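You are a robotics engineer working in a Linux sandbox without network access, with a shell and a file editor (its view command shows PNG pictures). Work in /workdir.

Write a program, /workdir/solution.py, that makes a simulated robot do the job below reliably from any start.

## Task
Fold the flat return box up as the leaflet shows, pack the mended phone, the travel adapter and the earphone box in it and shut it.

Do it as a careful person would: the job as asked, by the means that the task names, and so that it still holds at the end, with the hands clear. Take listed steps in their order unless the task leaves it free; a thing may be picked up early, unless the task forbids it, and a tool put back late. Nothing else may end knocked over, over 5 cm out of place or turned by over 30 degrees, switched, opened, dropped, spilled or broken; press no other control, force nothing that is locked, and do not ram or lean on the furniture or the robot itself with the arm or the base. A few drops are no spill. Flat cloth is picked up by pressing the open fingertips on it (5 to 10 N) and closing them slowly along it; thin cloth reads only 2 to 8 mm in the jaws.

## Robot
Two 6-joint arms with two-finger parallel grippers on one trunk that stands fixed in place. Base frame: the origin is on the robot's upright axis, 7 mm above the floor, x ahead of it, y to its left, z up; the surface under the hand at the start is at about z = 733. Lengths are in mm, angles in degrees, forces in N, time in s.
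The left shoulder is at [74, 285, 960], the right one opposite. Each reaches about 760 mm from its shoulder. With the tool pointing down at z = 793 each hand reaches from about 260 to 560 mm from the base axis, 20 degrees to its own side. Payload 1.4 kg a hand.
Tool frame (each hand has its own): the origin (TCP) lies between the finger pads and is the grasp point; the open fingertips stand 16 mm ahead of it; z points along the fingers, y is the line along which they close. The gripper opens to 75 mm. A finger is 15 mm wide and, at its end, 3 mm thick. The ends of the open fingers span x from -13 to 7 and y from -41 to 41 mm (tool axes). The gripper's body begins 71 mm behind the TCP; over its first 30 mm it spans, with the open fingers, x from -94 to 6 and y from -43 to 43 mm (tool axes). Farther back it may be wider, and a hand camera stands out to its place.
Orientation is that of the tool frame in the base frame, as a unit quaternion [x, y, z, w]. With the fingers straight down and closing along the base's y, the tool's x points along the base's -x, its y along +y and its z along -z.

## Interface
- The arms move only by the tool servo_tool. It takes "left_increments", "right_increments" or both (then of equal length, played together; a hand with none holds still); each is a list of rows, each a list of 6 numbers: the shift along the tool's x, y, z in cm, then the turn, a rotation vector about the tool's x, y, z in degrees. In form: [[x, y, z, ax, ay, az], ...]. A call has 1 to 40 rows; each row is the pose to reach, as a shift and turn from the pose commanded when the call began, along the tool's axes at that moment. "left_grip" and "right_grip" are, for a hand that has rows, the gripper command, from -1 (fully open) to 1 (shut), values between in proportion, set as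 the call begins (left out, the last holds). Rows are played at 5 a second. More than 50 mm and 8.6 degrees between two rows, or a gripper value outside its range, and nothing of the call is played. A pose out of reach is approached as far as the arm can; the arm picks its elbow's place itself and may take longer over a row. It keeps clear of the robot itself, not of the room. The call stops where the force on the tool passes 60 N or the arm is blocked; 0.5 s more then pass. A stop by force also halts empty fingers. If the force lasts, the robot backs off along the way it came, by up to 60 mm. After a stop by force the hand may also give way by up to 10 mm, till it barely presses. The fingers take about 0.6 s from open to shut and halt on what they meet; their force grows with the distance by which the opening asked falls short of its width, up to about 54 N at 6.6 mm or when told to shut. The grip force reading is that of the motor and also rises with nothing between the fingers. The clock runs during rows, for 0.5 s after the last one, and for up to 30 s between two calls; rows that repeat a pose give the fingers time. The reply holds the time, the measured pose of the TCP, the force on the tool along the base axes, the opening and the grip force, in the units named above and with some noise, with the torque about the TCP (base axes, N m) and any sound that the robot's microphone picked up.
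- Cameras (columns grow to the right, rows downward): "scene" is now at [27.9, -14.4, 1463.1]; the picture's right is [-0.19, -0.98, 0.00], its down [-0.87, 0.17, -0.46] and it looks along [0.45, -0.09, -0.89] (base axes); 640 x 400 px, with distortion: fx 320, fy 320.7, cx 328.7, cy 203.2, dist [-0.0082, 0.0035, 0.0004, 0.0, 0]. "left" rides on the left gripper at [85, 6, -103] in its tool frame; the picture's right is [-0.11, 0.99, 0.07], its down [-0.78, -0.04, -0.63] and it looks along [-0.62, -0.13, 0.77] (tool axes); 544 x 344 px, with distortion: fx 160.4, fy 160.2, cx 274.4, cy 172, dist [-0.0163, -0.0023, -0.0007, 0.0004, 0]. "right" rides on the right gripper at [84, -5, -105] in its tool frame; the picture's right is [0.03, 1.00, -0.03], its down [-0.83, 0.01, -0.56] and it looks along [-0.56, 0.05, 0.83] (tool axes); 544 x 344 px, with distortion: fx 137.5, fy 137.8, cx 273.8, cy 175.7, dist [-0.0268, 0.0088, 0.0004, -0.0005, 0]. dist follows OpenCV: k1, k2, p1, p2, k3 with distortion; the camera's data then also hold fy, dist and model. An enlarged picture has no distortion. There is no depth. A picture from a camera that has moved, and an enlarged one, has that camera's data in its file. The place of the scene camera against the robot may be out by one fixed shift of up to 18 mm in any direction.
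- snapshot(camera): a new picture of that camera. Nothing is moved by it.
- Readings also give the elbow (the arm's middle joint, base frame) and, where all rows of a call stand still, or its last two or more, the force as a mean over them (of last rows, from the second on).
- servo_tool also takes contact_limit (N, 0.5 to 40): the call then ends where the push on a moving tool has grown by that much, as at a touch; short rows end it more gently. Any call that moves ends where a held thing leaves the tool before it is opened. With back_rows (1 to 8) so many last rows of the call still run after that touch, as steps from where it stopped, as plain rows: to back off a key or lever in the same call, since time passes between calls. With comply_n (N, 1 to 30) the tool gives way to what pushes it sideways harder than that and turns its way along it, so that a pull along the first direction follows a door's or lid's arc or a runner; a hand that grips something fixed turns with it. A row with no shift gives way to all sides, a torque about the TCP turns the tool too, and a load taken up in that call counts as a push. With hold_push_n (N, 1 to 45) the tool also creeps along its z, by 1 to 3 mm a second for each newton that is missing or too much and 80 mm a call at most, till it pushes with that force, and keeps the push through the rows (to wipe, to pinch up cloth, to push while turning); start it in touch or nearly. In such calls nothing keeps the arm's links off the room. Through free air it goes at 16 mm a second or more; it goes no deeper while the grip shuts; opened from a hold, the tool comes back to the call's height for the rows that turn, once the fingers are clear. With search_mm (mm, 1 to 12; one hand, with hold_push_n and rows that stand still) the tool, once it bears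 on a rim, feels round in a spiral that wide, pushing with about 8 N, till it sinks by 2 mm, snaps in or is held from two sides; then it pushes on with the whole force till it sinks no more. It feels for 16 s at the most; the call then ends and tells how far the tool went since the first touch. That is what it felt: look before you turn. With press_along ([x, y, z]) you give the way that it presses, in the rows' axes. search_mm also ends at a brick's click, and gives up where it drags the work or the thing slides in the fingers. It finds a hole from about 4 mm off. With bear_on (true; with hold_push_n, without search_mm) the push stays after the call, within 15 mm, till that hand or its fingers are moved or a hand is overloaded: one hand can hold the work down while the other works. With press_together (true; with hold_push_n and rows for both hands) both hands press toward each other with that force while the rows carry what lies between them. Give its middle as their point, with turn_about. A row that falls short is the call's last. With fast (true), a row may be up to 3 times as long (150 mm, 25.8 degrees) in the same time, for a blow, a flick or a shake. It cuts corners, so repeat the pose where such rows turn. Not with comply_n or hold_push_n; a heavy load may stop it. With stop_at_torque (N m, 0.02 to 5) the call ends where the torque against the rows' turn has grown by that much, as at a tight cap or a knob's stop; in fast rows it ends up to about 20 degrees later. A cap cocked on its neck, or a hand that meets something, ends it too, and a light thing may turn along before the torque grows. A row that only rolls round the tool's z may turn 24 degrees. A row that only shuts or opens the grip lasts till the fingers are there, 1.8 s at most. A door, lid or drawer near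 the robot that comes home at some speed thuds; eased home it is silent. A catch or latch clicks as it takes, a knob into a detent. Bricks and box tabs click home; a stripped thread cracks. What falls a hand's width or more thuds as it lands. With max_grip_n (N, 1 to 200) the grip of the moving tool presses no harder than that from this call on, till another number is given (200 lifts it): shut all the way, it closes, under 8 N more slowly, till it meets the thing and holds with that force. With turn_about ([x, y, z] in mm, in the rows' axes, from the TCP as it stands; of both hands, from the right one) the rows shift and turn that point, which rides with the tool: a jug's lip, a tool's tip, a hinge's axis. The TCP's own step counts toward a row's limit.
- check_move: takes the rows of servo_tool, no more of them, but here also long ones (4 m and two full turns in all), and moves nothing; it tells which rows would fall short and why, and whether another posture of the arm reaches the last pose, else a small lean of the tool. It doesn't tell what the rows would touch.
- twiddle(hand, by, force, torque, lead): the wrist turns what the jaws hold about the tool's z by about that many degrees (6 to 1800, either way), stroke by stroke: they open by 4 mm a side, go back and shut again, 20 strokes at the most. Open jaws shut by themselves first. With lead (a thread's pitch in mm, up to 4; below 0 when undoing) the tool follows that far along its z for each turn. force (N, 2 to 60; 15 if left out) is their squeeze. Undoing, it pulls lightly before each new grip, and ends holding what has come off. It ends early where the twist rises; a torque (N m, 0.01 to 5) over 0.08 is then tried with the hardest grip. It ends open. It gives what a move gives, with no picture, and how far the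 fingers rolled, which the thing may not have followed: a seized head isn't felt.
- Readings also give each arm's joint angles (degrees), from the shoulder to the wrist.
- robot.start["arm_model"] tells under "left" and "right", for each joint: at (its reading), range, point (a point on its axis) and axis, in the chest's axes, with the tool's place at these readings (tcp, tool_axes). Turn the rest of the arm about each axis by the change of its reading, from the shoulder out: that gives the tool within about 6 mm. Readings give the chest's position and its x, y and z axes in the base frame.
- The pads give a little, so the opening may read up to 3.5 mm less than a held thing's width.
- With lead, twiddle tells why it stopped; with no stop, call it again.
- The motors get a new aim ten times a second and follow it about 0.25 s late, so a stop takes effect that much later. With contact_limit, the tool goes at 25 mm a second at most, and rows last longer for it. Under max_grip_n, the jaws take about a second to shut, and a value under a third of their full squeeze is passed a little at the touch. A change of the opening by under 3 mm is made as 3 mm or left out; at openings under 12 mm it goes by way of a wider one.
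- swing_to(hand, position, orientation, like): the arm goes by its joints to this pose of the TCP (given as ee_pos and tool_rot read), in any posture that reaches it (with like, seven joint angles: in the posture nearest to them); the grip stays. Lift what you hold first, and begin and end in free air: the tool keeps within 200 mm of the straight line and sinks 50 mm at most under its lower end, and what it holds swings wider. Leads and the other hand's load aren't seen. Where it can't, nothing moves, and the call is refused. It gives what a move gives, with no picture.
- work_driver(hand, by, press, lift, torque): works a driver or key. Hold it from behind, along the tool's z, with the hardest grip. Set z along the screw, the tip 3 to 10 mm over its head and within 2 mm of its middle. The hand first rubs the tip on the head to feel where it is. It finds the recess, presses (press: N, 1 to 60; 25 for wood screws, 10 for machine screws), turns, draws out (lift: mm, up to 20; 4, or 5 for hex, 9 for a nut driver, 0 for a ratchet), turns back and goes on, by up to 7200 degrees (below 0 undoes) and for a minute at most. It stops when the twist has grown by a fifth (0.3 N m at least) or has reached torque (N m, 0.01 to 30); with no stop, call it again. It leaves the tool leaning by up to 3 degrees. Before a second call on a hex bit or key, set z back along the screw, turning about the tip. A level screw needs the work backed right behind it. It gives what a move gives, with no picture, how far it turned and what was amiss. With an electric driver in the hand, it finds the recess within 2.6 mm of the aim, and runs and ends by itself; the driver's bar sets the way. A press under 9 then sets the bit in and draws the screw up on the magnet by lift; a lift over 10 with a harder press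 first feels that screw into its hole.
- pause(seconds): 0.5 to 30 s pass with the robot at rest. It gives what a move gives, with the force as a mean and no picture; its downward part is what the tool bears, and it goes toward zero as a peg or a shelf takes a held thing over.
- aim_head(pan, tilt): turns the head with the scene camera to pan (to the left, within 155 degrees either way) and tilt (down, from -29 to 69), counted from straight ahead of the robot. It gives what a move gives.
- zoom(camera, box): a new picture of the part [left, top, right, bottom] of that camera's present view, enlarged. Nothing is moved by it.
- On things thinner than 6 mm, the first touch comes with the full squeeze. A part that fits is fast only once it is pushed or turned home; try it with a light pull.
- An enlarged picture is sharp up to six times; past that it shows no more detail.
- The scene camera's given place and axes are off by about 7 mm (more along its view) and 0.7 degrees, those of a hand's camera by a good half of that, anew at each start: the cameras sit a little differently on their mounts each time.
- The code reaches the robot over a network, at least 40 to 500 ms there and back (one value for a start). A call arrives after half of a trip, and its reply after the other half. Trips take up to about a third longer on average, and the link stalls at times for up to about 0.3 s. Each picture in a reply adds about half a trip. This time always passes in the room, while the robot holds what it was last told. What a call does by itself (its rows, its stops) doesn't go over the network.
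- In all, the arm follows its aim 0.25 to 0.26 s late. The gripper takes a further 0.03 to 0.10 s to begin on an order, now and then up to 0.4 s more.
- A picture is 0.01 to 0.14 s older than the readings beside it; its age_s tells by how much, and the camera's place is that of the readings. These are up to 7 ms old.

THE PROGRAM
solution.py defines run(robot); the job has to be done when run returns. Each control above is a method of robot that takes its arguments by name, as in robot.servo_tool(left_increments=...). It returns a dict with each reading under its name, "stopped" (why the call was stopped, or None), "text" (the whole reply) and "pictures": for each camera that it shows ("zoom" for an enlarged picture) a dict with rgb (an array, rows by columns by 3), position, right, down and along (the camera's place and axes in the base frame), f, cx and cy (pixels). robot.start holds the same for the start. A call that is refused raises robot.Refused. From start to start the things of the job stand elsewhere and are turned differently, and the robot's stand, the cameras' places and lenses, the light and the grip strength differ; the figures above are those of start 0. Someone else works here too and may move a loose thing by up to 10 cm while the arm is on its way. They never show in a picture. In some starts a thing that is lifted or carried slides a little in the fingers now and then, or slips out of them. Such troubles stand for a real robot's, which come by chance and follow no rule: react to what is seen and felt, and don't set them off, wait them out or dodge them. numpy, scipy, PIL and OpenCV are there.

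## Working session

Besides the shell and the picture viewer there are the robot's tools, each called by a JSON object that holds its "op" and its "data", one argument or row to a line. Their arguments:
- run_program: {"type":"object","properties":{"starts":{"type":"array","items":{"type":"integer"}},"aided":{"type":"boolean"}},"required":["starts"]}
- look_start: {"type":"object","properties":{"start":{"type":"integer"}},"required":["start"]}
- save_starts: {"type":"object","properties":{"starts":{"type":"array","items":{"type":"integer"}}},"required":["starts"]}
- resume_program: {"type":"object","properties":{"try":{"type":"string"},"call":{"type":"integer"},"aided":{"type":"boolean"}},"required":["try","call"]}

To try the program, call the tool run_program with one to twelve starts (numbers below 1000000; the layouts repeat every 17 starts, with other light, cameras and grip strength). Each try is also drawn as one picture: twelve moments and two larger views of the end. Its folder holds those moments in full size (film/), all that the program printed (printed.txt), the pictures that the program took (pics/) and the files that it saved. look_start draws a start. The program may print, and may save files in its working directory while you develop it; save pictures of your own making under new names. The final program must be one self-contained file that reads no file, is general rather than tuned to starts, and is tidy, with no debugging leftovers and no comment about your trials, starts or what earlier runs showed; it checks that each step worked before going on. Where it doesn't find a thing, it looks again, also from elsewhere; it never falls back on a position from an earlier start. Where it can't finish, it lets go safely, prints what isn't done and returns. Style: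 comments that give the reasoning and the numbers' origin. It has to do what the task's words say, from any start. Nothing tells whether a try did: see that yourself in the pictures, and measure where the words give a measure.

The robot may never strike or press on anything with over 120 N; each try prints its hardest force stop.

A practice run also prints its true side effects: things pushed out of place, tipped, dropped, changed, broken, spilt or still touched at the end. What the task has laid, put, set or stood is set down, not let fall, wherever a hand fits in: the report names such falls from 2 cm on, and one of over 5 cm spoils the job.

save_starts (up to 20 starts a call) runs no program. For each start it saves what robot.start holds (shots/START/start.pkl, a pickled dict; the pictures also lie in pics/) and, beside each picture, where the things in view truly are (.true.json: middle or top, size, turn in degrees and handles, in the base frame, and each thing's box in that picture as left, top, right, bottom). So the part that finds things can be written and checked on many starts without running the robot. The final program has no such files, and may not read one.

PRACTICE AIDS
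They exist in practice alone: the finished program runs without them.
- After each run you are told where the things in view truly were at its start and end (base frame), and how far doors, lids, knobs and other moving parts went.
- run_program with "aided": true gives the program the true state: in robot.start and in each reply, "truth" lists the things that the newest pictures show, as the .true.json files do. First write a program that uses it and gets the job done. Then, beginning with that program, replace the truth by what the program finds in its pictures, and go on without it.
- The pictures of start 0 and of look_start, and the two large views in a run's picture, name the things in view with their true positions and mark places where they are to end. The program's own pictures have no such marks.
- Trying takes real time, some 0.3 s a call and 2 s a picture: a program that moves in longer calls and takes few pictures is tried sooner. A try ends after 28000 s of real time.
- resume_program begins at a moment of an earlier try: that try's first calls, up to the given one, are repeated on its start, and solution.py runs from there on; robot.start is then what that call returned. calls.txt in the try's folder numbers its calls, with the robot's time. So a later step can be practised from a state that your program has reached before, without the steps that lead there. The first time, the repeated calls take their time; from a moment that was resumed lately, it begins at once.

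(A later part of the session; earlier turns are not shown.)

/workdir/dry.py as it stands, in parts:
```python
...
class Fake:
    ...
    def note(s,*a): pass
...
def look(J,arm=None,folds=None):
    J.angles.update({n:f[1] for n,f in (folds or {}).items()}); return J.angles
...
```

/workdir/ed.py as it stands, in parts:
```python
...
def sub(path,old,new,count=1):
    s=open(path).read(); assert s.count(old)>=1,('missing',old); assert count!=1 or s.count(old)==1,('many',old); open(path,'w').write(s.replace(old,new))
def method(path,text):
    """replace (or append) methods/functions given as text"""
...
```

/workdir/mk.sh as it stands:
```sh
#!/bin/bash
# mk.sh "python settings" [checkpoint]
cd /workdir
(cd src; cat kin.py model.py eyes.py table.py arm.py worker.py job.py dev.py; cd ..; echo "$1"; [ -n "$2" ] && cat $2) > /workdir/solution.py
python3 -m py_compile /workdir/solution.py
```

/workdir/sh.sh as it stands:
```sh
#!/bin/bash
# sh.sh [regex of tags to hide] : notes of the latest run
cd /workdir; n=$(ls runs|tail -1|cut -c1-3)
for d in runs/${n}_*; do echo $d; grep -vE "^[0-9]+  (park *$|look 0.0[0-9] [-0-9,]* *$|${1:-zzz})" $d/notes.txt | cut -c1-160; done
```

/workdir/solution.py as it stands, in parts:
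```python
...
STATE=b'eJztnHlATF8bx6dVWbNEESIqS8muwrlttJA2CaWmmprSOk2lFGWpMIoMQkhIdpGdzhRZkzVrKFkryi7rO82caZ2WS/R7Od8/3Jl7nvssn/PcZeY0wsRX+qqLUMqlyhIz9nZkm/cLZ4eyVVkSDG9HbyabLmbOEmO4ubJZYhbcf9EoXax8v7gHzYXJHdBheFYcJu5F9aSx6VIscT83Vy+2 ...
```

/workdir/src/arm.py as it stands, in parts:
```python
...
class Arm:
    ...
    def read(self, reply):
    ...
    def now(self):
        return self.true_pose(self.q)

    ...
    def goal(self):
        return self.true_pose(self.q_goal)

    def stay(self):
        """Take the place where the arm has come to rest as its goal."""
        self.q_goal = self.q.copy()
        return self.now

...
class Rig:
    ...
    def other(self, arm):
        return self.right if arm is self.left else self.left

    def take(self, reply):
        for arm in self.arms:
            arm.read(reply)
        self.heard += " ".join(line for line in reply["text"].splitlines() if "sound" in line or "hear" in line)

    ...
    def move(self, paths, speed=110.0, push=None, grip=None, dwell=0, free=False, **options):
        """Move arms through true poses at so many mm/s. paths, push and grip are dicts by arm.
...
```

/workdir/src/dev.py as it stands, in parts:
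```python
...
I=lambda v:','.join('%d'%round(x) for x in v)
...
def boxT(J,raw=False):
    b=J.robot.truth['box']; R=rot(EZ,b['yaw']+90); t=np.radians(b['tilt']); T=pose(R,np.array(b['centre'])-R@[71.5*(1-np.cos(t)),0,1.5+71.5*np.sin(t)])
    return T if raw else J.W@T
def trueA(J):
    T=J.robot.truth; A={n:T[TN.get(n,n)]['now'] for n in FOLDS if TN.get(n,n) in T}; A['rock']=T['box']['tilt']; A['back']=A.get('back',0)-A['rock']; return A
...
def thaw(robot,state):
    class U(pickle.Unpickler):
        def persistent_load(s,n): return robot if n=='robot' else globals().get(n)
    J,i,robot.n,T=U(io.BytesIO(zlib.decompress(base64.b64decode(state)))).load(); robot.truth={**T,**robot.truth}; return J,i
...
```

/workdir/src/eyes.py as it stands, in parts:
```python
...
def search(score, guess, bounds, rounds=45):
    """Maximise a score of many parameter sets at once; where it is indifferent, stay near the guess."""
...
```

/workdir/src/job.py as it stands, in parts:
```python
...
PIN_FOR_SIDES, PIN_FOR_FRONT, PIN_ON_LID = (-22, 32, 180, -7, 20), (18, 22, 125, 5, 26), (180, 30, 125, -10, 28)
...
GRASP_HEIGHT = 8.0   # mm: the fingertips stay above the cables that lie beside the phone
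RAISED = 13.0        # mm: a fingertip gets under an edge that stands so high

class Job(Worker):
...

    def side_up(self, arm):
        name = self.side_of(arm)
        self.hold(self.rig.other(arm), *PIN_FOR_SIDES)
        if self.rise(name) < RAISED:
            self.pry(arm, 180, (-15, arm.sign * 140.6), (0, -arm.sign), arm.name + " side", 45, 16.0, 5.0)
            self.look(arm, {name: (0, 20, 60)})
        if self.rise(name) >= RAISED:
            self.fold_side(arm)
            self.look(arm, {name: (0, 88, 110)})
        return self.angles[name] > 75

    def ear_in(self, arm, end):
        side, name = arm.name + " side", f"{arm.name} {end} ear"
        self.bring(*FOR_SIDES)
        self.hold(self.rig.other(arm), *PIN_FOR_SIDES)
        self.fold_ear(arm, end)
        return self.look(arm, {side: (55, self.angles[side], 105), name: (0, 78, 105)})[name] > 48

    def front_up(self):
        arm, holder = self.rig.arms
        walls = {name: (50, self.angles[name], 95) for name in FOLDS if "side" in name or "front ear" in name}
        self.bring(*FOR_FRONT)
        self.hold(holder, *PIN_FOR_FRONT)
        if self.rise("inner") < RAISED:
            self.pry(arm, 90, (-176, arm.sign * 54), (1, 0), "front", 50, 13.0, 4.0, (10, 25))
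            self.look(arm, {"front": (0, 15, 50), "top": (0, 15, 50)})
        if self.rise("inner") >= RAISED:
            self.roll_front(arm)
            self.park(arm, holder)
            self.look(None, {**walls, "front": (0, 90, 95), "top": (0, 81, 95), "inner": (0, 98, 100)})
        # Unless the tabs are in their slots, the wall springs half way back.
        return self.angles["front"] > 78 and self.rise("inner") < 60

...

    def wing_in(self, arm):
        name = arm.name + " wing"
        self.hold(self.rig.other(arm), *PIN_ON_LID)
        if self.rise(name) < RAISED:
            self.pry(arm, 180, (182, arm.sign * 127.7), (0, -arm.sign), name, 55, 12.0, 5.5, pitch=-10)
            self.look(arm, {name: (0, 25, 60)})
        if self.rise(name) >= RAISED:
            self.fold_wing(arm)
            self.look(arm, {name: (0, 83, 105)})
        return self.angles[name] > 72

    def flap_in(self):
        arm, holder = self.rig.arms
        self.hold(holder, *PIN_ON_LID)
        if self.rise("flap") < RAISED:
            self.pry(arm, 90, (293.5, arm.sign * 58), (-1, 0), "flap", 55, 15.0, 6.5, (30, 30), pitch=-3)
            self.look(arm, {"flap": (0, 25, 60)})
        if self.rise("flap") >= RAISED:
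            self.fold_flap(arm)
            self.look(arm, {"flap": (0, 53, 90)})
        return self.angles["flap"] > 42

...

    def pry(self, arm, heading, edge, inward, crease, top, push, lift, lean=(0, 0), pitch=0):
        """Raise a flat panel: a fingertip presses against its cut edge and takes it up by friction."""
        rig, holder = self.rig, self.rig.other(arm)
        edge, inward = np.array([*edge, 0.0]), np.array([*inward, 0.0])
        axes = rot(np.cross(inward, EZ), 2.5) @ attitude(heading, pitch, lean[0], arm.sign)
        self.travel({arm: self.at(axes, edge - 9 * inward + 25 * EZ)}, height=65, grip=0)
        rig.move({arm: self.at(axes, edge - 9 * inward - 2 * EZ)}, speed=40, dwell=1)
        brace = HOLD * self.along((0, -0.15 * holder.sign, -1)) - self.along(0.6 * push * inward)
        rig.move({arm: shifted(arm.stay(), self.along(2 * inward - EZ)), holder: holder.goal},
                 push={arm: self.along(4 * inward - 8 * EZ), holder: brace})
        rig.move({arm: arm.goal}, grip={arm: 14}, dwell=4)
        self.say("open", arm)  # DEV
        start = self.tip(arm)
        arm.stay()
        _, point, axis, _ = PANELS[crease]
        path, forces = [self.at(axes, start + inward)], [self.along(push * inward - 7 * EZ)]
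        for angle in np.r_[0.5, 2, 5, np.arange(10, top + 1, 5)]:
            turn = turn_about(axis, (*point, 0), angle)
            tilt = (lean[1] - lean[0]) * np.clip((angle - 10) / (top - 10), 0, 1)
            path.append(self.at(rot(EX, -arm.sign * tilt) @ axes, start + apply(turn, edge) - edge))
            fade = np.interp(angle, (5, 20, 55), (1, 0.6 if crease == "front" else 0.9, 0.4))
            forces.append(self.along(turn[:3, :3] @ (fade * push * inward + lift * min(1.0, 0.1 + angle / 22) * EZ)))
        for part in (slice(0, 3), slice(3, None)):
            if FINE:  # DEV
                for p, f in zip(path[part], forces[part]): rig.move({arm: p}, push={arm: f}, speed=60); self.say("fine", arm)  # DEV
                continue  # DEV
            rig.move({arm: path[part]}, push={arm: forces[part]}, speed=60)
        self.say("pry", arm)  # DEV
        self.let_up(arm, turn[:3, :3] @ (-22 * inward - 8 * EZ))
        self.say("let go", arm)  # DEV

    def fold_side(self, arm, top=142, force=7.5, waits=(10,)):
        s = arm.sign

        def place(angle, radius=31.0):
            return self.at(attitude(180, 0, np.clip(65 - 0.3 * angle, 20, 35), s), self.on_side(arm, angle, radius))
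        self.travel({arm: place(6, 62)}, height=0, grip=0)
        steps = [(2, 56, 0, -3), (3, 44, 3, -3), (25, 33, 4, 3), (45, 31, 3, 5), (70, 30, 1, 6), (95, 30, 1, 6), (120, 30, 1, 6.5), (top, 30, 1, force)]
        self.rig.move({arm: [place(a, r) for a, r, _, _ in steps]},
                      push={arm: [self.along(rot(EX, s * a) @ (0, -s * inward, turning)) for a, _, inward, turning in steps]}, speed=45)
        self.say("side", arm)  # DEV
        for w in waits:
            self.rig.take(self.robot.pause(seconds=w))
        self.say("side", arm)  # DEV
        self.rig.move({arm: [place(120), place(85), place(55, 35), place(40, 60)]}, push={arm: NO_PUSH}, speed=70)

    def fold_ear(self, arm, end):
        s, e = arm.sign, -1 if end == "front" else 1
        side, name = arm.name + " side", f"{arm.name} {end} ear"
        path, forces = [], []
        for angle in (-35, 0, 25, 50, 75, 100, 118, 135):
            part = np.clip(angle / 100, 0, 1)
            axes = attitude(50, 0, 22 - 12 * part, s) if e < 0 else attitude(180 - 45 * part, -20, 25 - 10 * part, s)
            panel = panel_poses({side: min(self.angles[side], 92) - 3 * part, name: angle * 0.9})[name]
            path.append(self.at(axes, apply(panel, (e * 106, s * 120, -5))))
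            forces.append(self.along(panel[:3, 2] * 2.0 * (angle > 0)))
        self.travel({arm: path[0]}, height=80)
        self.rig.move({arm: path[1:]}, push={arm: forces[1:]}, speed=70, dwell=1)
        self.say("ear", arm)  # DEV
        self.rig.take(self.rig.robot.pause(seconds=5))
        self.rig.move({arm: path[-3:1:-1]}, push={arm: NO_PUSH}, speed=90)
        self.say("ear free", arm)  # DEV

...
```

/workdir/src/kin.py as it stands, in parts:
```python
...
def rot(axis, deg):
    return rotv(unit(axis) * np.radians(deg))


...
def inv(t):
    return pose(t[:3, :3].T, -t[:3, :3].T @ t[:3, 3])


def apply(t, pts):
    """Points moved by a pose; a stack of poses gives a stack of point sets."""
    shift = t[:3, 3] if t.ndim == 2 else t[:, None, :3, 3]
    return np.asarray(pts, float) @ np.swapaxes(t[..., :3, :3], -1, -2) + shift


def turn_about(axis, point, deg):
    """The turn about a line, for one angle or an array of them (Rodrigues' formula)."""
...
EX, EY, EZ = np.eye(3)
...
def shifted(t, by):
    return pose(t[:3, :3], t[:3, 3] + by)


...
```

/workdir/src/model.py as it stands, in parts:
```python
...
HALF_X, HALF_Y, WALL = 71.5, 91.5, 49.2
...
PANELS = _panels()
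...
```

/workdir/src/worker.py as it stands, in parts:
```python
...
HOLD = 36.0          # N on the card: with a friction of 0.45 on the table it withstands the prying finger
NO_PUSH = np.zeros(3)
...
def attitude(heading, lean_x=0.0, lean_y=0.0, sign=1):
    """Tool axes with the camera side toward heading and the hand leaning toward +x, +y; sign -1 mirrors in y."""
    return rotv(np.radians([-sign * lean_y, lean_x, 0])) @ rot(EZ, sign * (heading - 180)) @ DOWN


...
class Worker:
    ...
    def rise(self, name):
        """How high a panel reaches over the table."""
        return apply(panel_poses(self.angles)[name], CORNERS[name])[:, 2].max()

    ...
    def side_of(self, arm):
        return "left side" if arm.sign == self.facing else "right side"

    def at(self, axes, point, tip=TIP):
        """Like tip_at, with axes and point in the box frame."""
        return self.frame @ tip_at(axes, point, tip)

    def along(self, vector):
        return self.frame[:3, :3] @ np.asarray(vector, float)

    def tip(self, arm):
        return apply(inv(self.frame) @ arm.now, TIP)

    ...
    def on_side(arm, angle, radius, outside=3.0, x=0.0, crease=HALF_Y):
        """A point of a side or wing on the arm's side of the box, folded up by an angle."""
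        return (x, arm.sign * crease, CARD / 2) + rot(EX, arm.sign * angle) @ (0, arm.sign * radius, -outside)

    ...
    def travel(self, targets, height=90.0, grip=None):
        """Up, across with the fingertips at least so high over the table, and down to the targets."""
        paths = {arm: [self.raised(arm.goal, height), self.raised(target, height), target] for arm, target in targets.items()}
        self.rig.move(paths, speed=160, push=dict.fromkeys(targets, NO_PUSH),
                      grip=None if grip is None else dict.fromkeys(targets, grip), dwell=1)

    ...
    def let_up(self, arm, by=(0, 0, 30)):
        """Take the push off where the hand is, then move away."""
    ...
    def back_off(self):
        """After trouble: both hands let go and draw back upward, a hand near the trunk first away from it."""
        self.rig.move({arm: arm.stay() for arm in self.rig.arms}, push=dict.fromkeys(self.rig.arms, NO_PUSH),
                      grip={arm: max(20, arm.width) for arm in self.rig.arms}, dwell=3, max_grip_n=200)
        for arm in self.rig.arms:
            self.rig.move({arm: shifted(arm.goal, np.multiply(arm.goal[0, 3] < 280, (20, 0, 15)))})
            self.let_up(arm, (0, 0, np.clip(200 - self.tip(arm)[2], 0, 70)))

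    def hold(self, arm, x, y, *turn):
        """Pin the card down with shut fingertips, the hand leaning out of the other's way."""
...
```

```bash
cd /workdir && sed -n '/# 3 /,$p' runs/048_start21/notes.txt | cut -c1-150; echo; sed -n '/# 7 /,$p' runs/048_start27/notes.txt | cut -c1-150
```

```text
182  # 3 ear_in 430,-18,0
186  hold l -7,36,0 F -1,12,33 
187  look 0.01 1,0,0
189  ear r -46,-73,37 F -3,-1,1 rfe=145 
191  ear free r -108,-87,29 F 2,1,-1 rs=77 rfe=84 
193  look 0.01 2,0,-1 rs 77/77 rfe 84/84
193  # 4 ear_in 430,-19,-1
195  ear r 51,-76,38 F 4,1,1 rs=80 rbe=151 BOX -3,-1,0 
197  ear free r 106,-92,32 F 0,0,0 rs=76 rbe=88 BOX -3,-1,0 
199  look 0.01 2,-1,0 rs 75/76 rbe 90/88
199  # 5 ear_in 429,-21,-1
203  hold r -9,-36,1 F 1,-7,32 
204  look 0.01 2,0,0
206  ear l -42,72,38 F -3,0,0 lfe=144 
208  ear free l -107,86,30 F 1,-1,-1 ls=79 lfe=83 
210  look 0.01 2,1,0 ls 77/79 lfe 78/83
210  # 6 ear_in 429,-19,-1
212  ear l 50,73,38 F 2,-1,1 ls=86 lbe=153 
214  ear free l 105,93,29 F 0,1,0 ls=80 lbe=89 
216  look 0.01 1,1,0 ls 81/80 lbe 89/89
216  # 7 front_up 428,-18,0
220  hold r 12,-27,0 F 0,-7,31 
221  look 0.01 1,0,0
225  open l -184,55,4 F -6,1,10 w13 
227  pry l -100,48,97 F 0,-1,-1 w14 
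228  let go l -120,48,107 F 1,-1,0 w14 
230  look 0.01 1,1,-1 front 0/1 inner 1/-0
230 AGAIN front_up it did not hold
234  open l -183,56,4 F -5,2,9 w13 
236  pry l -98,48,98 F 0,-1,-1 w14 
237  let go l -117,48,110 F 2,0,0 w14 
239  look 0.01 0,1,0 front 0/-0 inner 2/1
239 AGAIN front_up it did not hold
243  open l -183,56,4 F -6,2,11 w13 
245  pry l -118,54,89 F -3,1,-1 w14 front=40 top=39 inner=10 
246  let go l -137,53,101 F 1,-1,0 w14 front=14 top=17 inner=0 
248 LOOK! 0.01 1,1,-1 front 12/14 inner 21/0
250  front up l -93,52,76 F -3,1,-1 front=63 top=29 inner=5 
260  roll l -54,33,57 F -7,1,20 w10 front=93 top=46 inner=44 ls=82 lfe=110 rs=82 rfe=110 
263  above r -69,-51,67 F -1,-1,0 top=44 lfe=98 rfe=99 
265  press r -67,-52,56 F 0,-3,16 top=47 inner=46 rfe=96 
266  press r -69,-54,53 F 0,-3,25 
267  press r -71,-56,48 F 1,-2,32 top=50 inner=42 
268  press r -71,-56,46 F -1,-3,42 top=53 inner=39 
269  pressed r -69,-57,76 F -1,0,-1 top=49 lfe=96 
272  off l -61,26,128 F -1,0,0 w40 front=64 top=31 lfe=85 rfe=85 BOX 9,-1,0 
273  park top=28 inner=36 lfe=83 BOX 9,-1,0 
274 LOOK! 0.01 0,-1,0 ls 84/84 lfe 75/83 rs 83/83 rfe 61/84 front 53/64 top 34/28 inner 27/36
274 AGAIN front_up it did not hold
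274 GAVE UP 7 rolling the front wall over
275  park 
276  end 

211  # 7 front_up 410,0,4
215  hold r 26,3,2 F -2,-10,30 
216  look 0.01 1,1,0
220  drag r 31,0,5 F 3,1,5 
222  look 0.01 1,1,1
225  hold r 17,-30,2 F -2,-8,30 
226  look 0.01 1,1,1
230  open l -181,58,0 F -4,1,10 w12 BOX 3,-2,-1 
232  pry l -106,57,87 F 1,-2,0 w14 BOX 4,-2,-2 
233  let go l -123,56,101 F 1,-1,1 w14 BOX 4,-1,-2 
235  look 0.01 0,1,0 front 0/0 inner 1/1
235 AGAIN front_up it did not hold
239  open l -181,57,0 F -3,0,10 w12 BOX 3,-3,0 
241  pry l -119,58,82 F -1,-1,0 w14 front=33 top=43 inner=12 BOX 5,-2,-1 
242  let go l -140,57,96 F 2,-2,0 w14 front=11 top=18 inner=-0 BOX 5,-2,-1 
244 LOOK! 0.01 0,1,0 front 8/11 inner 23/-0
245 STOP None ["row 5 (row 5: the arm would meet the robot's body; short by 14.0 mm and 1.0 degrees)"]
245 AT front_up:1092 roll_front:1210 travel:957 move:764 play:733
246 STOP None ["row 1 (row 1: the arm would meet the robot's body; short by 6.0 mm and 1.0 degrees)"]
246 AGAIN front_up a move was cut short: out of reach
247 STOP None ["row 2 (row 2: the arm would meet the robot's body; short by 20.0 mm and 1.0 degrees)"]
247 AT front_up:1092 roll_front:1210 travel:957 move:764 play:733
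248 STOP None ["row 1 (row 1: the arm would meet the robot's body; short by 8.0 mm and 1.0 degrees)"]
248 AGAIN front_up a move was cut short: out of reach
248 GAVE UP 7 rolling the front wall over
251 STOP None ["row 17 (row 17: the arm would meet the robot's body; short by 19.0 mm and 6.0 degrees)"]
251 EXC Failed('a move was cut short: out of reach') run:1586 main:1583 park:962 travel:957 move:764 play:733
```

```bash
cd /workdir && ls exp old && cat > exp/f3.py <<'E'
def trial(J,arm,heading,edge,inward,lean,width,push,side=10,down=7):
    rig=J.rig; holder=rig.other(arm)
    edge,inward=np.array([*edge,0.]),np.array([*inward,0.])
    axes=rot(np.cross(inward,EZ),lean)@attitude(heading,0,side,arm.sign)
    J.travel({arm:J.at(axes,edge-9*inward+25*EZ)},height=25,grip=0)
    rig.move({arm:J.at(axes,edge-9*inward-2*EZ)},speed=40,dwell=1)
    brace=HOLD*J.along((0,-0.15*holder.sign,-1))-J.along(0.6*push*inward)
    rig.move({arm:shifted(arm.stay(),J.along(2*inward-EZ)),holder:holder.goal},push={arm:J.along(4*inward-8*EZ),holder:brace})
    if width: rig.move({arm:arm.goal},grip={arm:width},dwell=4)
    s=J.tip(arm); arm.stay()
    rig.move({arm:J.at(axes,s+(1 if width else 4)*inward)},push={arm:J.along(push*inward-down*EZ)},dwell=1)
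    s=J.tip(arm); f=J.box[:3,:3].T@arm.force; z=J.box[:3,:3].T@arm.now[:3,2]; real=np.degrees(np.arcsin(z@inward))
    rig.move({arm:[J.at(axes,s+h*EZ) for h in (1,4,10)]},push={arm:J.along(push*inward+1*EZ)},speed=60,dwell=1)
    A=trueA(J); d=inv(J.box)@boxT(J)
    J.robot.note('h%d lean %.1f (%.1f) w%d side %d: at'%(heading,lean,real,width,side),I(s),'F',I(f),'->',I(J.tip(arm)),'front %.1f top %.1f'%(A['front'],A['top']),I(d[:2,3]))
    J.let_up(arm,-12*inward+12*EZ)
def main(robot):
    J,_=thaw(robot,STATE); L,R=J.rig.arms; J.hold(R,*PIN_FOR_FRONT)
    J.travel({L:J.at(attitude(90,0,10),(-185,54,30))},height=65,grip=0)
    for lean,width in ((2.5,14),(0,14),(5,14),(8,14),(2.5,0),(6,0),(10,0),(15,0),(20,0)):
        try: trial(J,L,90,(-176,54),(1,0),lean,width,13)
        except Failed as e: robot.note(lean,width,e); J.back_off(); J.hold(R,*PIN_FOR_FRONT)
E
./mk.sh "$(cat exp/f3.py)" runs/048_start21/ck_07_216.txt
```

```text
exp:
aid.py
base0.py
base1.py
base2.py
e1.py
e10.py
e11.py
e12.py
e2.py
e3.py
e4.py
e5.py
e6.py
e7.py
e8.py
e9.py
f1.py
f2.py
p1.py

old:
dry.py
exp
src
```

{"op": "resume_program", "data": {
  "try": "048_start21",
  "call": 216,
  "aided": true
}}

```text
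start 21: the program ran to its end; ended at 558 s after 64 calls; force stops 0; side effects: pb box is still touched; picture: runs/053_start21/film.png
truly, at the start (base frame, mm): flat return box middle [418.0, -38.0, 739.0], turned -88.0 degrees; mended phone middle [517.0, 209.0, 746.0], turned -16.0 degrees; flat return box inside top [419.0, -38.0, 741.0], turned -88.0 degrees; travel adapter middle [469.0, -274.0, 749.0], turned 77.0 degrees; earphone box middle [380.0, -263.0, 748.0], turned -22.0 degrees; flat return box left front ear middle [316.0, 74.0, 739.0], turned to -0.0 degrees (shut 90.0, open 0.0); flat return box inner wall middle [266.0, -43.0, 739.0], turned to -0.0 degrees (shut 90.0, open 0.0); flat return box wall top middle [294.0, -42.0, 739.0], turned to -0.0 degrees (shut 90.0, open 0.0); flat return box front wall middle [322.0, -41.0, 739.0], turned to -0.0 degrees (shut 90.0, open 0.0); flat return box left side middle [414.0, 78.0, 739.0], turned to 0.0 degrees (shut 90.0, open 0.0); flat return box right front ear middle [324.0, -157.0, 739.0], turned to -0.0 degrees (shut 90.0, open 0.0); flat return box right side middle [422.0, -154.0, 739.0], turned to 0.0 degrees (shut 90.0, open 0.0); flat return box left back ear middle [509.0, 81.0, 739.0], turned to 0.0 degrees (shut 90.0, open 0.0); blue charging lead middle [332.0, 285.0, 740.0]; narrow blue plug middle [436.0, 229.0, 742.0], turned -77.0 degrees; flat return box back wall middle [514.0, -35.0, 739.0], turned to -0.0 degrees (shut 90.0, open 0.0)
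truly, at the end (base frame, mm): flat return box middle [446.0, -12.0, 739.0], turned -93.0 degrees; mended phone middle [517.0, 209.0, 746.0], turned -16.0 degrees; flat return box inside top [447.0, -12.0, 741.0], turned -93.0 degrees; travel adapter middle [469.0, -274.0, 749.0], turned 77.0 degrees; earphone box middle [380.0, -263.0, 748.0], turned -22.0 degrees; flat return box right back ear middle [512.0, -86.0, 770.0], turned to 87.5 degrees (shut 90.0, open 0.0); flat return box right side middle [441.0, -109.0, 763.0], turned to 76.1 degrees (shut 90.0, open 0.0); flat return box wall top middle [322.0, -6.0, 739.0], turned to 0.6 degrees (shut 90.0, open 0.0); flat return box inner wall middle [294.0, -5.0, 740.0], turned to 0.7 degrees (shut 90.0, open 0.0); flat return box back wall middle [542.0, -16.0, 739.0], turned to 0.0 degrees (shut 90.0, open 0.0); flat return box left front ear middle [377.0, 59.0, 769.0], turned to 82.6 degrees (shut 90.0, open 0.0); flat return box front wall middle [350.0, -7.0, 739.0], turned to -0.0 degrees (shut 90.0, open 0.0); flat return box right front ear middle [371.0, -78.0, 770.0], turned to 84.2 degrees (shut 90.0, open 0.0); flat return box left back ear middle [518.0, 54.0, 768.0], turned to 89.0 degrees (shut 90.0, open 0.0); flat return box left side middle [450.0, 84.0, 764.0], turned to 79.5 degrees (shut 90.0, open 0.0); flat return box lid middle [633.0, -21.0, 739.0], turned to -0.0 degrees (shut 90.0, open 0.0)
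truly, parts that move: flat return box left front ear turns from 90 (shut) to 0 (open) degrees: -0 at the start, -12.1 to 143.7 on the way, 82.6 at the end; flat return box inner wall turns from 90 (shut) to 0 (open) degrees: -0 at the start, -0 to 6.5 on the way, 0.7 at the end; flat return box wall top turns from 90 (shut) to 0 (open) degrees: -0 at the start, -0 to 6.6 on the way, 0.6 at the end; flat return box front wall turns from 90 (shut) to 0 (open) degrees: -0 at the start, -0 to 2.8 on the way, -0 at the end; flat return box left side turns from 90 (shut) to 0 (open) degrees: 0 at the start, 0 to 140.4 on the way, 79.5 at the end; flat return box right front ear turns from 90 (shut) to 0 (open) degrees: -0 at the start, -9 to 145.4 on the way, 84.2 at the end; flat return box right side turns from 90 (shut) to 0 (open) degrees: 0 at the start, 0 to 138.9 on the way, 76.1 at the end; flat return box left back ear turns from 90 (shut) to 0 (open) degrees: 0 at the start, -12.1 to 153.1 on the way, 89 at the end
```

```bash
cd /workdir && ./sh.sh
```

```text
runs/053_start21
220  hold r 16,-23,2 F -1,-8,31 
228 h90 lean 2.5 (2.9) w14 side 10: at -182,54,4 F -14,1,11 -> -181,53,14 front 1.2 top 4.0 0,0
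235 h90 lean 0.0 (1.5) w14 side 10: at -183,51,4 F -10,0,7 -> -180,50,15 front 2.8 top 5.8 0,0
242 h90 lean 5.0 (5.4) w14 side 10: at -180,56,5 F -13,0,10 -> -179,54,16 front 2.7 top 4.8 2,1
249 h90 lean 8.0 (8.6) w14 side 10: at -177,55,6 F -13,1,10 -> -176,54,17 front 2.5 top 5.2 4,1
255 h90 lean 2.5 (5.1) w0 side 10: at -169,51,4 F -11,0,7 -> -167,50,16 front 2.5 top 5.5 5,1
261 h90 lean 6.0 (8.7) w0 side 10: at -169,51,5 F -10,0,4 -> -166,50,16 front 2.7 top 4.5 5,1
267 h90 lean 10.0 (12.9) w0 side 10: at -168,49,6 F -9,-1,2 -> -166,48,18 front 2.5 top 5.5 5,1
273 h90 lean 15.0 (17.6) w0 side 10: at -168,51,8 F -9,0,0 -> -166,49,19 front 1.0 top 6.6 6,1
279 h90 lean 20.0 (22.5) w0 side 10: at -168,55,8 F -9,-2,0 -> -102,33,61 front -0.0 top 0.6 6,1
```

```bash
cd /workdir && cat ed.py && cat > /tmp/e.py <<'E'
from ed import *
method('src/job.py','pry','''    def pry(self, arm, heading, edge, inward, crease, top, push, lift, lean=(0, 0), pitch=0):
        """Raise a flat panel: a fingertip presses against its cut edge and takes it up by friction.

        Even a slippery finger holds it to 19 degrees. Kept there for a moment, the crease stays open enough for the
        finger to get under it. Returns whether it held: a finger that has slipped off is far ahead of its goal.
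        """
        rig, holder = self.rig, self.rig.other(arm)
        edge, inward = np.array([*edge, 0.0]), np.array([*inward, 0.0])
        axes = rot(np.cross(inward, EZ), 2.5) @ attitude(heading, pitch, lean[0], arm.sign)
        self.travel({arm: self.at(axes, edge - 9 * inward + 25 * EZ)}, height=65, grip=0)
        rig.move({arm: self.at(axes, edge - 9 * inward - 2 * EZ)}, speed=40, dwell=1)
        brace = HOLD * self.along((0, -0.15 * holder.sign, -1)) - self.along(0.6 * push * inward)
        rig.move({arm: shifted(arm.stay(), self.along(2 * inward - EZ)), holder: holder.goal},
                 push={arm: self.along(4 * inward - 8 * EZ), holder: brace})
        rig.move({arm: arm.goal}, grip={arm: 14}, dwell=4)
        self.say("open", arm)  # DEV
        rig.move({arm: shifted(arm.stay(), self.along(inward))}, push={arm: self.along(push * inward - 7 * EZ)}, dwell=1)
        self.say("bear", arm)  # DEV
        start = self.tip(arm)
        _, point, axis, _ = PANELS[crease]
        path, forces = [], []
        for angle in np.r_[0.5, 2, 5, np.arange(9, top + 1, 5)]:
            turn = turn_about(axis, (*point, 0), angle)
            tilt = (lean[1] - lean[0]) * np.clip((angle - 10) / (top - 10), 0, 1)
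            path.append(self.at(rot(EX, -arm.sign * tilt) @ axes, start + apply(turn, edge) - edge))
            fade = np.interp(angle, (5, 20, 55), (1, 0.6 if crease == "front" else 0.9, 0.4))
            forces.append(self.along(turn[:3, :3] @ (fade * push * inward + lift * min(1.0, 0.1 + angle / 22) * EZ)))
        for part in (slice(0, 3), slice(3, 6)):
            rig.move({arm: path[part]}, push={arm: forces[part]}, speed=40)
            self.say("lift", arm)  # DEV
        rig.take(self.robot.pause(seconds=5))
        held = (self.tip(arm) - start) @ inward < (40 if crease == "front" else 20)
        if path[6:]:
            rig.move({arm: path[6:]}, push={arm: forces[6:]}, speed=60)
        self.say("pry", arm)  # DEV
        self.let_up(arm, turn[:3, :3] @ (-22 * inward - 4 * EZ))
        self.say("let go", arm)  # DEV
        return held
''')
method('src/job.py','fold_side','''    def fold_up(self, arm, top, seconds, x=0.0, crease=HALF_Y, width=WALL, pitch=0):
        """Slide the fingertips along the table under a side or wing, and bend it to the angle top for a while."""
        s = arm.sign

        def place(angle, radius=0.63):
            axes = attitude(180, pitch, np.clip(65 - 0.3 * angle, 20, 35), s)
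            return self.at(axes, self.on_side(arm, angle, radius * width, 3, x, crease))
        self.travel({arm: place(6, 1.3)}, height=self.tip(arm)[2] + 10, grip=0)
        # Angle, part of the width, N toward the crease, N round it.
        steps = [(2, 1.15, 0, -3), (3, 0.88, 3, -3), (25, 0.68, 4, 3), (45, 0.63, 3, 5), (70, 0.63, 1, 5.5)]
        steps += [(a, 0.63, 2, a * width / 930) for a in np.linspace(95, top, 4)]
        self.rig.move({arm: [place(a, r) for a, r, _, _ in steps]},
                      push={arm: [self.along(rot(EX, s * a) @ (0, -s * inward, turning)) for a, _, inward, turning in steps]}, speed=45)
        self.rig.take(self.robot.pause(seconds=seconds))
        self.say("folded", arm)  # DEV
        self.rig.move({arm: [place(0.8 * top), place(0.55 * top), place(50, 0.75), place(35, 1.35)]}, push={arm: NO_PUSH}, speed=70)
        self.say("free", arm)  # DEV
''')
method('src/job.py','fold_wing','')
method('src/job.py','side_up','''    def side_up(self, arm):
        name = self.side_of(arm)
        self.hold(self.rig.other(arm), *PIN_FOR_SIDES)
        if self.rise(name) >= RAISED or self.pry(arm, 180, (-15, arm.sign * 140.6), (0, -arm.sign), arm.name + " side", 19, 15.0, 3.5):
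            self.fold_up(arm, 144, 15)
        return self.look(arm, {name: (0, 84, 110)})[name] > 78
''')
method('src/job.py','wing_in','''    def wing_in(self, arm):
        name = arm.name + " wing"
        self.hold(self.rig.other(arm), *PIN_ON_LID)
        if self.rise(name) >= RAISED or self.pry(arm, 180, (182, arm.sign * 127.7), (0, -arm.sign), name, 19, 14.0, 3.8, pitch=-10):
            self.fold_up(arm, 152, 5, 195, 87.2, 41, -12)
        return self.look(arm, {name: (0, 86, 105)})[name] > 72
''')
sub('src/job.py','''        self.fold_ear(arm, end)
''','''        self.fold_ear(arm, end)
        if end == "back":
            self.let_up(arm, (0, arm.sign * 40, 0))
            self.fold_up(arm, 95, 1)         # the ears have pulled the side outward
''')
sub('src/job.py','''        if self.rise("inner") < RAISED:
            self.pry(arm, 90, (-176, arm.sign * 54), (1, 0), "front", 50, 13.0, 4.0, (10, 25))
            self.look(arm, {"front": (0, 15, 50), "top": (0, 15, 50)})
''','''        if self.rise("inner") < RAISED:
            self.pry(arm, 90, (-176, arm.sign * 54), (1, 0), "front", 49, 13.0, 4.0, (10, 25))
            self.look(arm, {"front": (0, 15, 50), "top": (0, 15, 50)})
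''')
sub('src/job.py','(-35, 0, 25, 50, 75, 100, 118, 135)','(-35, 0, 25, 50, 75, 95, 108, 120)')
sub('src/job.py','RAISED = 13.0 ','RAISED = 15.0 ')
E
PYTHONPATH=. python3 /tmp/e.py && ./mk.sh "LAST=7" runs/048_start21/ck_01_125.txt
```

```text
import re
def sub(path,old,new,count=1):
    s=open(path).read(); assert s.count(old)>=1,('missing',old); assert count!=1 or s.count(old)==1,('many',old); open(path,'w').write(s.replace(old,new))
def method(path,text):
    """replace (or append) methods/functions given as text"""
    s=open(path).read(); ind=re.match(r'\n*( *)',text).group(1)
    for part in re.split(r'\n+(?=%sdef )'%ind,'\n'+text.strip('\n'))[1:]:
        name=re.match(r' *def (\w+)',part).group(1)
        m=re.search(r'^%sdef %s\(.*?\n(?=\n*(?:^ {0,%d}\S|\Z))'%(ind,name,len(ind)),s,re.S|re.M)
        s=s[:m.start()]+part+'\n'+s[m.end():] if m else s.rstrip('\n')+'\n\n'+('' if ind else '\n')+part+'\n'
    open(path,'w').write(s)Traceback (most recent call last):
  File "/tmp/e.py", line 2, in <module>
    method('src/job.py','pry','''    def pry(self, arm, heading, edge, inward, crease, top, push, lift, lean=(0, 0), pitch=0):
    ~~~~~~^^^^^^^^^^^^^^^^^^^^^^^^^^^^^^^^^^^^^^^^^^^^^^^^^^^^^^^^^^^^^^^^^^^^^^^^^^^^^^^^^^^^^^^^^^^^^^^^^^^^^^^^^^^^^^^^^^^^
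            """Raise a flat panel: a fingertip presses against its cut edge and takes it up by friction.
            ^^^^^^^^^^^^^^^^^^^^^^^^^^^^^^^^^^^^^^^^^^^^^^^^^^^^^^^^^^^^^^^^^^^^^^^^^^^^^^^^^^^^^^^^^^^^
    ...<35 lines>...
            return held
            ^^^^^^^^^^^
    ''')
    ^^^^
TypeError: method() takes 2 positional arguments but 3 were given
```

{"op": "resume_program", "data": {
  "try": "048_start21",
  "call": 125,
  "aided": true
}}

```text
start 21: the program ran to its end; ended at 226 s after 2 calls; force stops 0; side effects: none; picture: runs/054_start21/film.png
truly, at the start (base frame, mm): flat return box middle [418.0, -38.0, 739.0], turned -88.0 degrees; mended phone middle [517.0, 209.0, 746.0], turned -16.0 degrees; flat return box inside top [419.0, -38.0, 741.0], turned -88.0 degrees; travel adapter middle [469.0, -274.0, 749.0], turned 77.0 degrees; earphone box middle [380.0, -263.0, 748.0], turned -22.0 degrees; flat return box left front ear middle [316.0, 74.0, 739.0], turned to -0.0 degrees (shut 90.0, open 0.0); flat return box inner wall middle [266.0, -43.0, 739.0], turned to -0.0 degrees (shut 90.0, open 0.0); flat return box wall top middle [294.0, -42.0, 739.0], turned to -0.0 degrees (shut 90.0, open 0.0); flat return box front wall middle [322.0, -41.0, 739.0], turned to -0.0 degrees (shut 90.0, open 0.0); flat return box left side middle [414.0, 78.0, 739.0], turned to 0.0 degrees (shut 90.0, open 0.0); flat return box right front ear middle [324.0, -157.0, 739.0], turned to -0.0 degrees (shut 90.0, open 0.0); flat return box right side middle [422.0, -154.0, 739.0], turned to 0.0 degrees (shut 90.0, open 0.0); flat return box left back ear middle [509.0, 81.0, 739.0], turned to 0.0 degrees (shut 90.0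, open 0.0); blue charging lead middle [332.0, 285.0, 740.0]; narrow blue plug middle [436.0, 229.0, 742.0], turned -77.0 degrees; flat return box back wall middle [514.0, -35.0, 739.0], turned to -0.0 degrees (shut 90.0, open 0.0)
truly, at the end (base frame, mm): flat return box middle [439.0, -7.0, 739.0], turned -90.0 degrees; mended phone middle [517.0, 209.0, 746.0], turned -16.0 degrees; flat return box inside top [441.0, -7.0, 741.0], turned -90.0 degrees; travel adapter middle [469.0, -274.0, 749.0], turned 77.0 degrees; earphone box middle [380.0, -263.0, 748.0], turned -22.0 degrees; blue charging lead middle [332.0, 285.0, 740.0]; green charging lead middle [353.0, 463.0, 740.0]; narrow green plug middle [426.0, 401.0, 742.0], turned -122.0 degrees; wide blue plug middle [431.0, 330.0, 742.0], turned -89.0 degrees; wide green plug middle [474.0, 462.0, 742.0], turned -86.0 degrees; narrow blue plug middle [436.0, 229.0, 742.0], turned -77.0 degrees; flat return box left front ear middle [341.0, 109.0, 739.0], turned to 0.0 degrees (shut 90.0, open 0.0); charger switch middle [601.0, 519.0, 801.0], slid to 0.0 (shut 0.0, open 14.0); flat return box left side middle [439.0, 109.0, 739.0], turned to 0.0 degrees (shut 90.0, open 0.0); flat return box right front ear middle [342.0, -123.0, 739.0], turned to 0.0 degrees (shut 90.0, open 0.0); flat return box right side middle [439.0, -123.0, 739.0], turned to 0.0 degrees (shut 90.0, open 0.0)
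truly, parts that move: flat return box left front ear turns from 90 (shut) to 0 (open) degrees: -0 at the start, -0 to -0 on the way, 0 at the end; flat return box inner wall turns from 90 (shut) to 0 (open) degrees: -0 at the start, -0 to -0 on the way, -0 at the end; flat return box wall top turns from 90 (shut) to 0 (open) degrees: -0 at the start, -0 to -0 on the way, -0 at the end; flat return box front wall turns from 90 (shut) to 0 (open) degrees: -0 at the start, -0 to -0 on the way, -0 at the end; flat return box left side turns from 90 (shut) to 0 (open) degrees: 0 at the start, 0 to 0 on the way, 0 at the end; flat return box right front ear turns from 90 (shut) to 0 (open) degrees: -0 at the start, -0 to -0 on the way, 0 at the end; flat return box right side turns from 90 (shut) to 0 (open) degrees: 0 at the start, 0 to 0 on the way, 0 at the end; flat return box left back ear turns from 90 (shut) to 0 (open) degrees: 0 at the start, 0 to 0 on the way, 0 at the end
```

```bash
cd /workdir && ./sh.sh "hold|open"
```

```text
runs/054_start21
218 STOP None ['row 2 (row 2: joint 4 at its end (1 is at the shoulder); short by 21.0 mm and 0.0 degrees)']
218 EXC Failed('a move was cut short: out of reach') run:1624 main:1645 hold:1003 travel:962 move:747 play:716
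```

```bash
cd /workdir && cat >> ed.py <<'E'

def drop(path,name,ind='    '):
    s=open(path).read()
    m=re.search(r'^%sdef %s\(.*?\n(?=\n*(?:^ {0,%d}\S|\Z))\n?'%(ind,name,len(ind)),s,re.S|re.M); assert m,name
    open(path,'w').write(s[:m.start()]+s[m.end():])
E
sed -i -E "s/^method\('src\/job.py','fold_wing',''\)/drop('src\/job.py','fold_wing'); drop('src\/job.py','fold_side')/; s/^method\('src\/job.py','[a-z_]+',/method('src\/job.py',/" /tmp/e.py
PYTHONPATH=. python3 /tmp/e.py && ./mk.sh "LAST=7" runs/048_start21/ck_01_125.txt && echo ok
```

```text
ok
```

{"op": "resume_program", "data": {
  "try": "048_start21",
  "call": 125,
  "aided": true
}}

```text
start 21: the program ran to its end; ended at 373 s after 52 calls; force stops 0; side effects: none; picture: runs/055_start21/film.png
truly, at the start (base frame, mm): flat return box middle [418.0, -38.0, 739.0], turned -88.0 degrees; mended phone middle [517.0, 209.0, 746.0], turned -16.0 degrees; flat return box inside top [419.0, -38.0, 741.0], turned -88.0 degrees; travel adapter middle [469.0, -274.0, 749.0], turned 77.0 degrees; earphone box middle [380.0, -263.0, 748.0], turned -22.0 degrees; flat return box left front ear middle [316.0, 74.0, 739.0], turned to -0.0 degrees (shut 90.0, open 0.0); flat return box inner wall middle [266.0, -43.0, 739.0], turned to -0.0 degrees (shut 90.0, open 0.0); flat return box wall top middle [294.0, -42.0, 739.0], turned to -0.0 degrees (shut 90.0, open 0.0); flat return box front wall middle [322.0, -41.0, 739.0], turned to -0.0 degrees (shut 90.0, open 0.0); flat return box left side middle [414.0, 78.0, 739.0], turned to 0.0 degrees (shut 90.0, open 0.0); flat return box right front ear middle [324.0, -157.0, 739.0], turned to -0.0 degrees (shut 90.0,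 open 0.0); flat return box right side middle [422.0, -154.0, 739.0], turned to 0.0 degrees (shut 90.0, open 0.0); flat return box left back ear middle [509.0, 81.0, 739.0], turned to 0.0 degrees (shut 90.0, open 0.0); blue charging lead middle [332.0, 285.0, 740.0]; narrow blue plug middle [436.0, 229.0, 742.0], turned -77.0 degrees; flat return box back wall middle [514.0, -35.0, 739.0], turned to -0.0 degrees (shut 90.0, open 0.0)
truly, at the end (base frame, mm): flat return box middle [439.0, -6.0, 739.0], turned -90.0 degrees; mended phone middle [517.0, 209.0, 746.0], turned -16.0 degrees; flat return box inside top [440.0, -6.0, 741.0], turned -90.0 degrees; travel adapter middle [469.0, -274.0, 749.0], turned 77.0 degrees; earphone box middle [380.0, -263.0, 748.0], turned -22.0 degrees; blue charging lead middle [332.0, 285.0, 740.0]; green charging lead middle [353.0, 463.0, 740.0]; narrow green plug middle [426.0, 401.0, 742.0], turned -122.0 degrees; wide blue plug middle [431.0, 330.0, 742.0], turned -89.0 degrees; wide green plug middle [474.0, 462.0, 742.0], turned -86.0 degrees; narrow blue plug middle [436.0, 229.0, 742.0], turned -77.0 degrees; flat return box right front ear middle [342.0, -123.0, 739.0], turned to 0.0 degrees (shut 90.0, open 0.0); flat return box left front ear middle [340.0, 109.0, 739.0], turned to 0.0 degrees (shut 90.0, open 0.0); flat return box right side middle [439.0, -122.0, 739.0], turned to 0.0 degrees (shut 90.0, open 0.0); flat return box left side middle [438.0, 110.0, 739.0], turned to 0.0 degrees (shut 90.0, open 0.0); charger switch middle [601.0, 519.0, 801.0], slid to 0.0 (shut 0.0, open 14.0)
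truly, parts that move: flat return box left front ear turns from 90 (shut) to 0 (open) degrees: -0 at the start, -0 to -0 on the way, 0 at the end; flat return box inner wall turns from 90 (shut) to 0 (open) degrees: -0 at the start, -0 to -0 on the way, -0 at the end; flat return box wall top turns from 90 (shut) to 0 (open) degrees: -0 at the start, -0 to -0 on the way, -0 at the end; flat return box front wall turns from 90 (shut) to 0 (open) degrees: -0 at the start, -0 to 0.1 on the way, 0.1 at the end; flat return box left side turns from 90 (shut) to 0 (open) degrees: 0 at the start, 0 to 10.3 on the way, 0 at the end; flat return box right front ear turns from 90 (shut) to 0 (open) degrees: -0 at the start, -0 to -0 on the way, 0 at the end; flat return box right side turns from 90 (shut) to 0 (open) degrees: 0 at the start, 0 to 0 on the way, 0 at the end; flat return box left back ear turns from 90 (shut) to 0 (open) degrees: 0 at the start, 0 to 0.1 on the way, 0.1 at the end
```

```bash
cd /workdir && ./sh.sh "hold|open"
```

```text
runs/055_start21
125  # 1 side_up 428,-13,0
134  bear l -18,145,-3 F -4,16,11 w13 
135  lift l -18,145,-1 F 2,14,0 w13 
136  lift l -17,144,6 F 0,15,-1 w13 ls=9 
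137  pry l -17,143,6 F 0,14,-1 w13 
138  let go l -19,165,8 F 2,0,0 w14 ls=0 
141  folded l -5,63,3 F -2,1,1 
142  free l -1,149,35 F 2,0,-1 
144  look 0.01 1,0,0 ls 0/0
144 AGAIN side_up it did not hold
149  bear l -17,145,-2 F -4,16,10 w13 
150  lift l -18,145,-1 F 1,16,-1 w13 
151  lift l -17,144,6 F 0,14,-2 w13 ls=9 
152  pry l -17,144,6 F 0,14,-2 w13 
153  let go l -18,167,7 F 2,-1,-1 w14 ls=-0 
156  folded l -4,65,2 F -2,0,0 
157  free l -2,150,35 F 2,1,-1 
159  look 0.01 1,0,0 ls 0/0
159 AGAIN side_up it did not hold
164  bear l -18,145,-2 F -4,17,10 w13 
165  lift l -19,145,-1 F 2,15,0 w13 
166  lift l -18,144,7 F -1,15,-1 w13 ls=10 
167  pry l -18,144,7 F 1,14,-2 w13 
168  let go l -20,166,6 F 2,1,-1 w14 ls=-0 
171  folded l -5,64,2 F -3,1,1 
172  free l -2,148,34 F 2,0,0 
174  look 0.01 1,0,0 ls 0/0
174 AGAIN side_up it did not hold
174 GAVE UP 1 folding the left side up
177  end 
```

```bash
cd /workdir && cat > /tmp/e.py <<'E'
from ed import *
P='src/job.py'
sub(P,'''        Even a slippery finger holds it to 19 degrees. Kept there for a moment, the crease stays open enough for the
        finger to get under it. Returns whether it held: a finger that has slipped off is far ahead of its goal.
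''','''        A slippery finger loses it at about 30 degrees, which leaves it 8 mm open: enough to get under it.
''')
sub(P,'''        for part in (slice(0, 3), slice(3, 6)):
            rig.move({arm: path[part]}, push={arm: forces[part]}, speed=40)
            self.say("lift", arm)  # DEV
        rig.take(self.robot.pause(seconds=5))
        held = (self.tip(arm) - start) @ inward < (40 if crease == "front" else 20)
        if path[6:]:
            rig.move({arm: path[6:]}, push={arm: forces[6:]}, speed=60)
        self.say("pry", arm)  # DEV
''','''        for part in (slice(0, 4), slice(4, None)):
            rig.move({arm: path[part]}, push={arm: forces[part]}, speed=40)
            self.say("lift", arm)  # DEV
''')
sub(P,'''        return held
''','')
sub(P,'''        rig, holder = self.rig, self.rig.other(arm)
        edge, inward''','''        rig, holder, push = self.rig, self.rig.other(arm), push + min(2 * self.attempt, 4)
        edge, inward''')
sub(P,'''        if self.rise(name) >= RAISED or self.pry(arm, 180, (-15, arm.sign * 140.6), (0, -arm.sign), arm.name + " side", 19, 15.0, 3.5):
            self.fold_up(arm, 144, 15)
''','''        if self.rise(name) < RAISED:
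            self.pry(arm, 180, (-15, arm.sign * 140.6), (0, -arm.sign), arm.name + " side", 44, 16.0, 5.0)
        self.fold_up(arm, 144, 15)
''')
sub(P,'''        if self.rise(name) >= RAISED or self.pry(arm, 180, (182, arm.sign * 127.7), (0, -arm.sign), name, 19, 14.0, 3.8, pitch=-10):
            self.fold_up(arm, 152, 5, 195, 87.2, 41, -12)
''','''        if self.rise(name) < RAISED:
            self.pry(arm, 180, (182, arm.sign * 127.7), (0, -arm.sign), name, 54, 15.0, 5.5, pitch=-10)
        self.fold_up(arm, 152, 5, 195, 87.2, 41, -12)
''')
sub(P,'"flap", 55, 15.0','"flap", 54, 17.0')
sub(P,'height=self.tip(arm)[2] + 10, grip=0)','height=0, grip=0)')
E
PYTHONPATH=. python3 /tmp/e.py && ./mk.sh "LAST=12" runs/048_start21/ck_01_125.txt && echo ok || echo "def run(robot): pass" > solution.py
```

```text
ok
```

{"op": "resume_program", "data": {
  "try": "048_start21",
  "call": 125,
  "aided": true
}}

```text
start 21: the program ran to its end; ended at 381 s after 52 calls; force stops 0; side effects: none; picture: runs/056_start21/film.png
truly, at the start (base frame, mm): flat return box middle [418.0, -38.0, 739.0], turned -88.0 degrees; mended phone middle [517.0, 209.0, 746.0], turned -16.0 degrees; flat return box inside top [419.0, -38.0, 741.0], turned -88.0 degrees; travel adapter middle [469.0, -274.0, 749.0], turned 77.0 degrees; earphone box middle [380.0, -263.0, 748.0], turned -22.0 degrees; flat return box left front ear middle [316.0, 74.0, 739.0], turned to -0.0 degrees (shut 90.0, open 0.0); flat return box inner wall middle [266.0, -43.0, 739.0], turned to -0.0 degrees (shut 90.0, open 0.0); flat return box wall top middle [294.0, -42.0, 739.0], turned to -0.0 degrees (shut 90.0, open 0.0); flat return box front wall middle [322.0, -41.0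, 739.0], turned to -0.0 degrees (shut 90.0, open 0.0); flat return box left side middle [414.0, 78.0, 739.0], turned to 0.0 degrees (shut 90.0, open 0.0); flat return box right front ear middle [324.0, -157.0, 739.0], turned to -0.0 degrees (shut 90.0, open 0.0); flat return box right side middle [422.0, -154.0, 739.0], turned to 0.0 degrees (shut 90.0, open 0.0); flat return box left back ear middle [509.0, 81.0, 739.0], turned to 0.0 degrees (shut 90.0, open 0.0); blue charging lead middle [332.0, 285.0, 740.0]; narrow blue plug middle [436.0, 229.0, 742.0], turned -77.0 degrees; flat return box back wall middle [514.0, -35.0, 739.0], turned to -0.0 degrees (shut 90.0, open 0.0)
truly, at the end (base frame, mm): flat return box middle [439.0, -9.0, 739.0], turned -90.0 degrees; mended phone middle [517.0, 209.0, 746.0], turned -16.0 degrees; flat return box inside top [441.0, -9.0, 741.0], turned -90.0 degrees; travel adapter middle [469.0, -274.0, 749.0], turned 77.0 degrees; earphone box middle [380.0, -263.0, 748.0], turned -22.0 degrees; blue charging lead middle [332.0, 285.0, 740.0]; green charging lead middle [353.0, 463.0, 740.0]; narrow green plug middle [426.0, 401.0, 742.0], turned -122.0 degrees; wide blue plug middle [431.0, 330.0, 742.0], turned -89.0 degrees; narrow blue plug middle [436.0, 229.0, 742.0], turned -77.0 degrees; wide green plug middle [474.0, 462.0, 742.0], turned -86.0 degrees; flat return box right front ear middle [342.0, -115.0, 759.0], turned to 0.0 degrees (shut 90.0, open 0.0); flat return box left front ear middle [341.0, 86.0, 764.0], turned to -0.3 degrees (shut 90.0, open 0.0); flat return box right side middle [439.0, -115.0, 759.0], turned to 54.0 degrees (shut 90.0, open 0.0); flat return box left side middle [439.0, 86.0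, 764.0], turned to 82.9 degrees (shut 90.0, open 0.0); charger switch middle [601.0, 519.0, 801.0], slid to 0.0 (shut 0.0, open 14.0)
truly, parts that move: flat return box left front ear turns from 90 (shut) to 0 (open) degrees: -0 at the start, -10.2 to -0 on the way, -0.3 at the end; flat return box inner wall turns from 90 (shut) to 0 (open) degrees: -0 at the start, -0 to -0 on the way, -0 at the end; flat return box wall top turns from 90 (shut) to 0 (open) degrees: -0 at the start, -0 to -0 on the way, -0 at the end; flat return box front wall turns from 90 (shut) to 0 (open) degrees: -0 at the start, -0 to 0.1 on the way, 0.1 at the end; flat return box left side turns from 90 (shut) to 0 (open) degrees: 0 at the start, 0 to 139.4 on the way, 82.9 at the end; flat return box right front ear turns from 90 (shut) to 0 (open) degrees: -0 at the start, -0 to -0 on the way, 0 at the end; flat return box right side turns from 90 (shut) to 0 (open) degrees: 0 at the start, 0 to 89.1 on the way, 54 at the end; flat return box left back ear turns from 90 (shut) to 0 (open) degrees: 0 at the start, -10.2 to 0 on the way, -0.4 at the end
```

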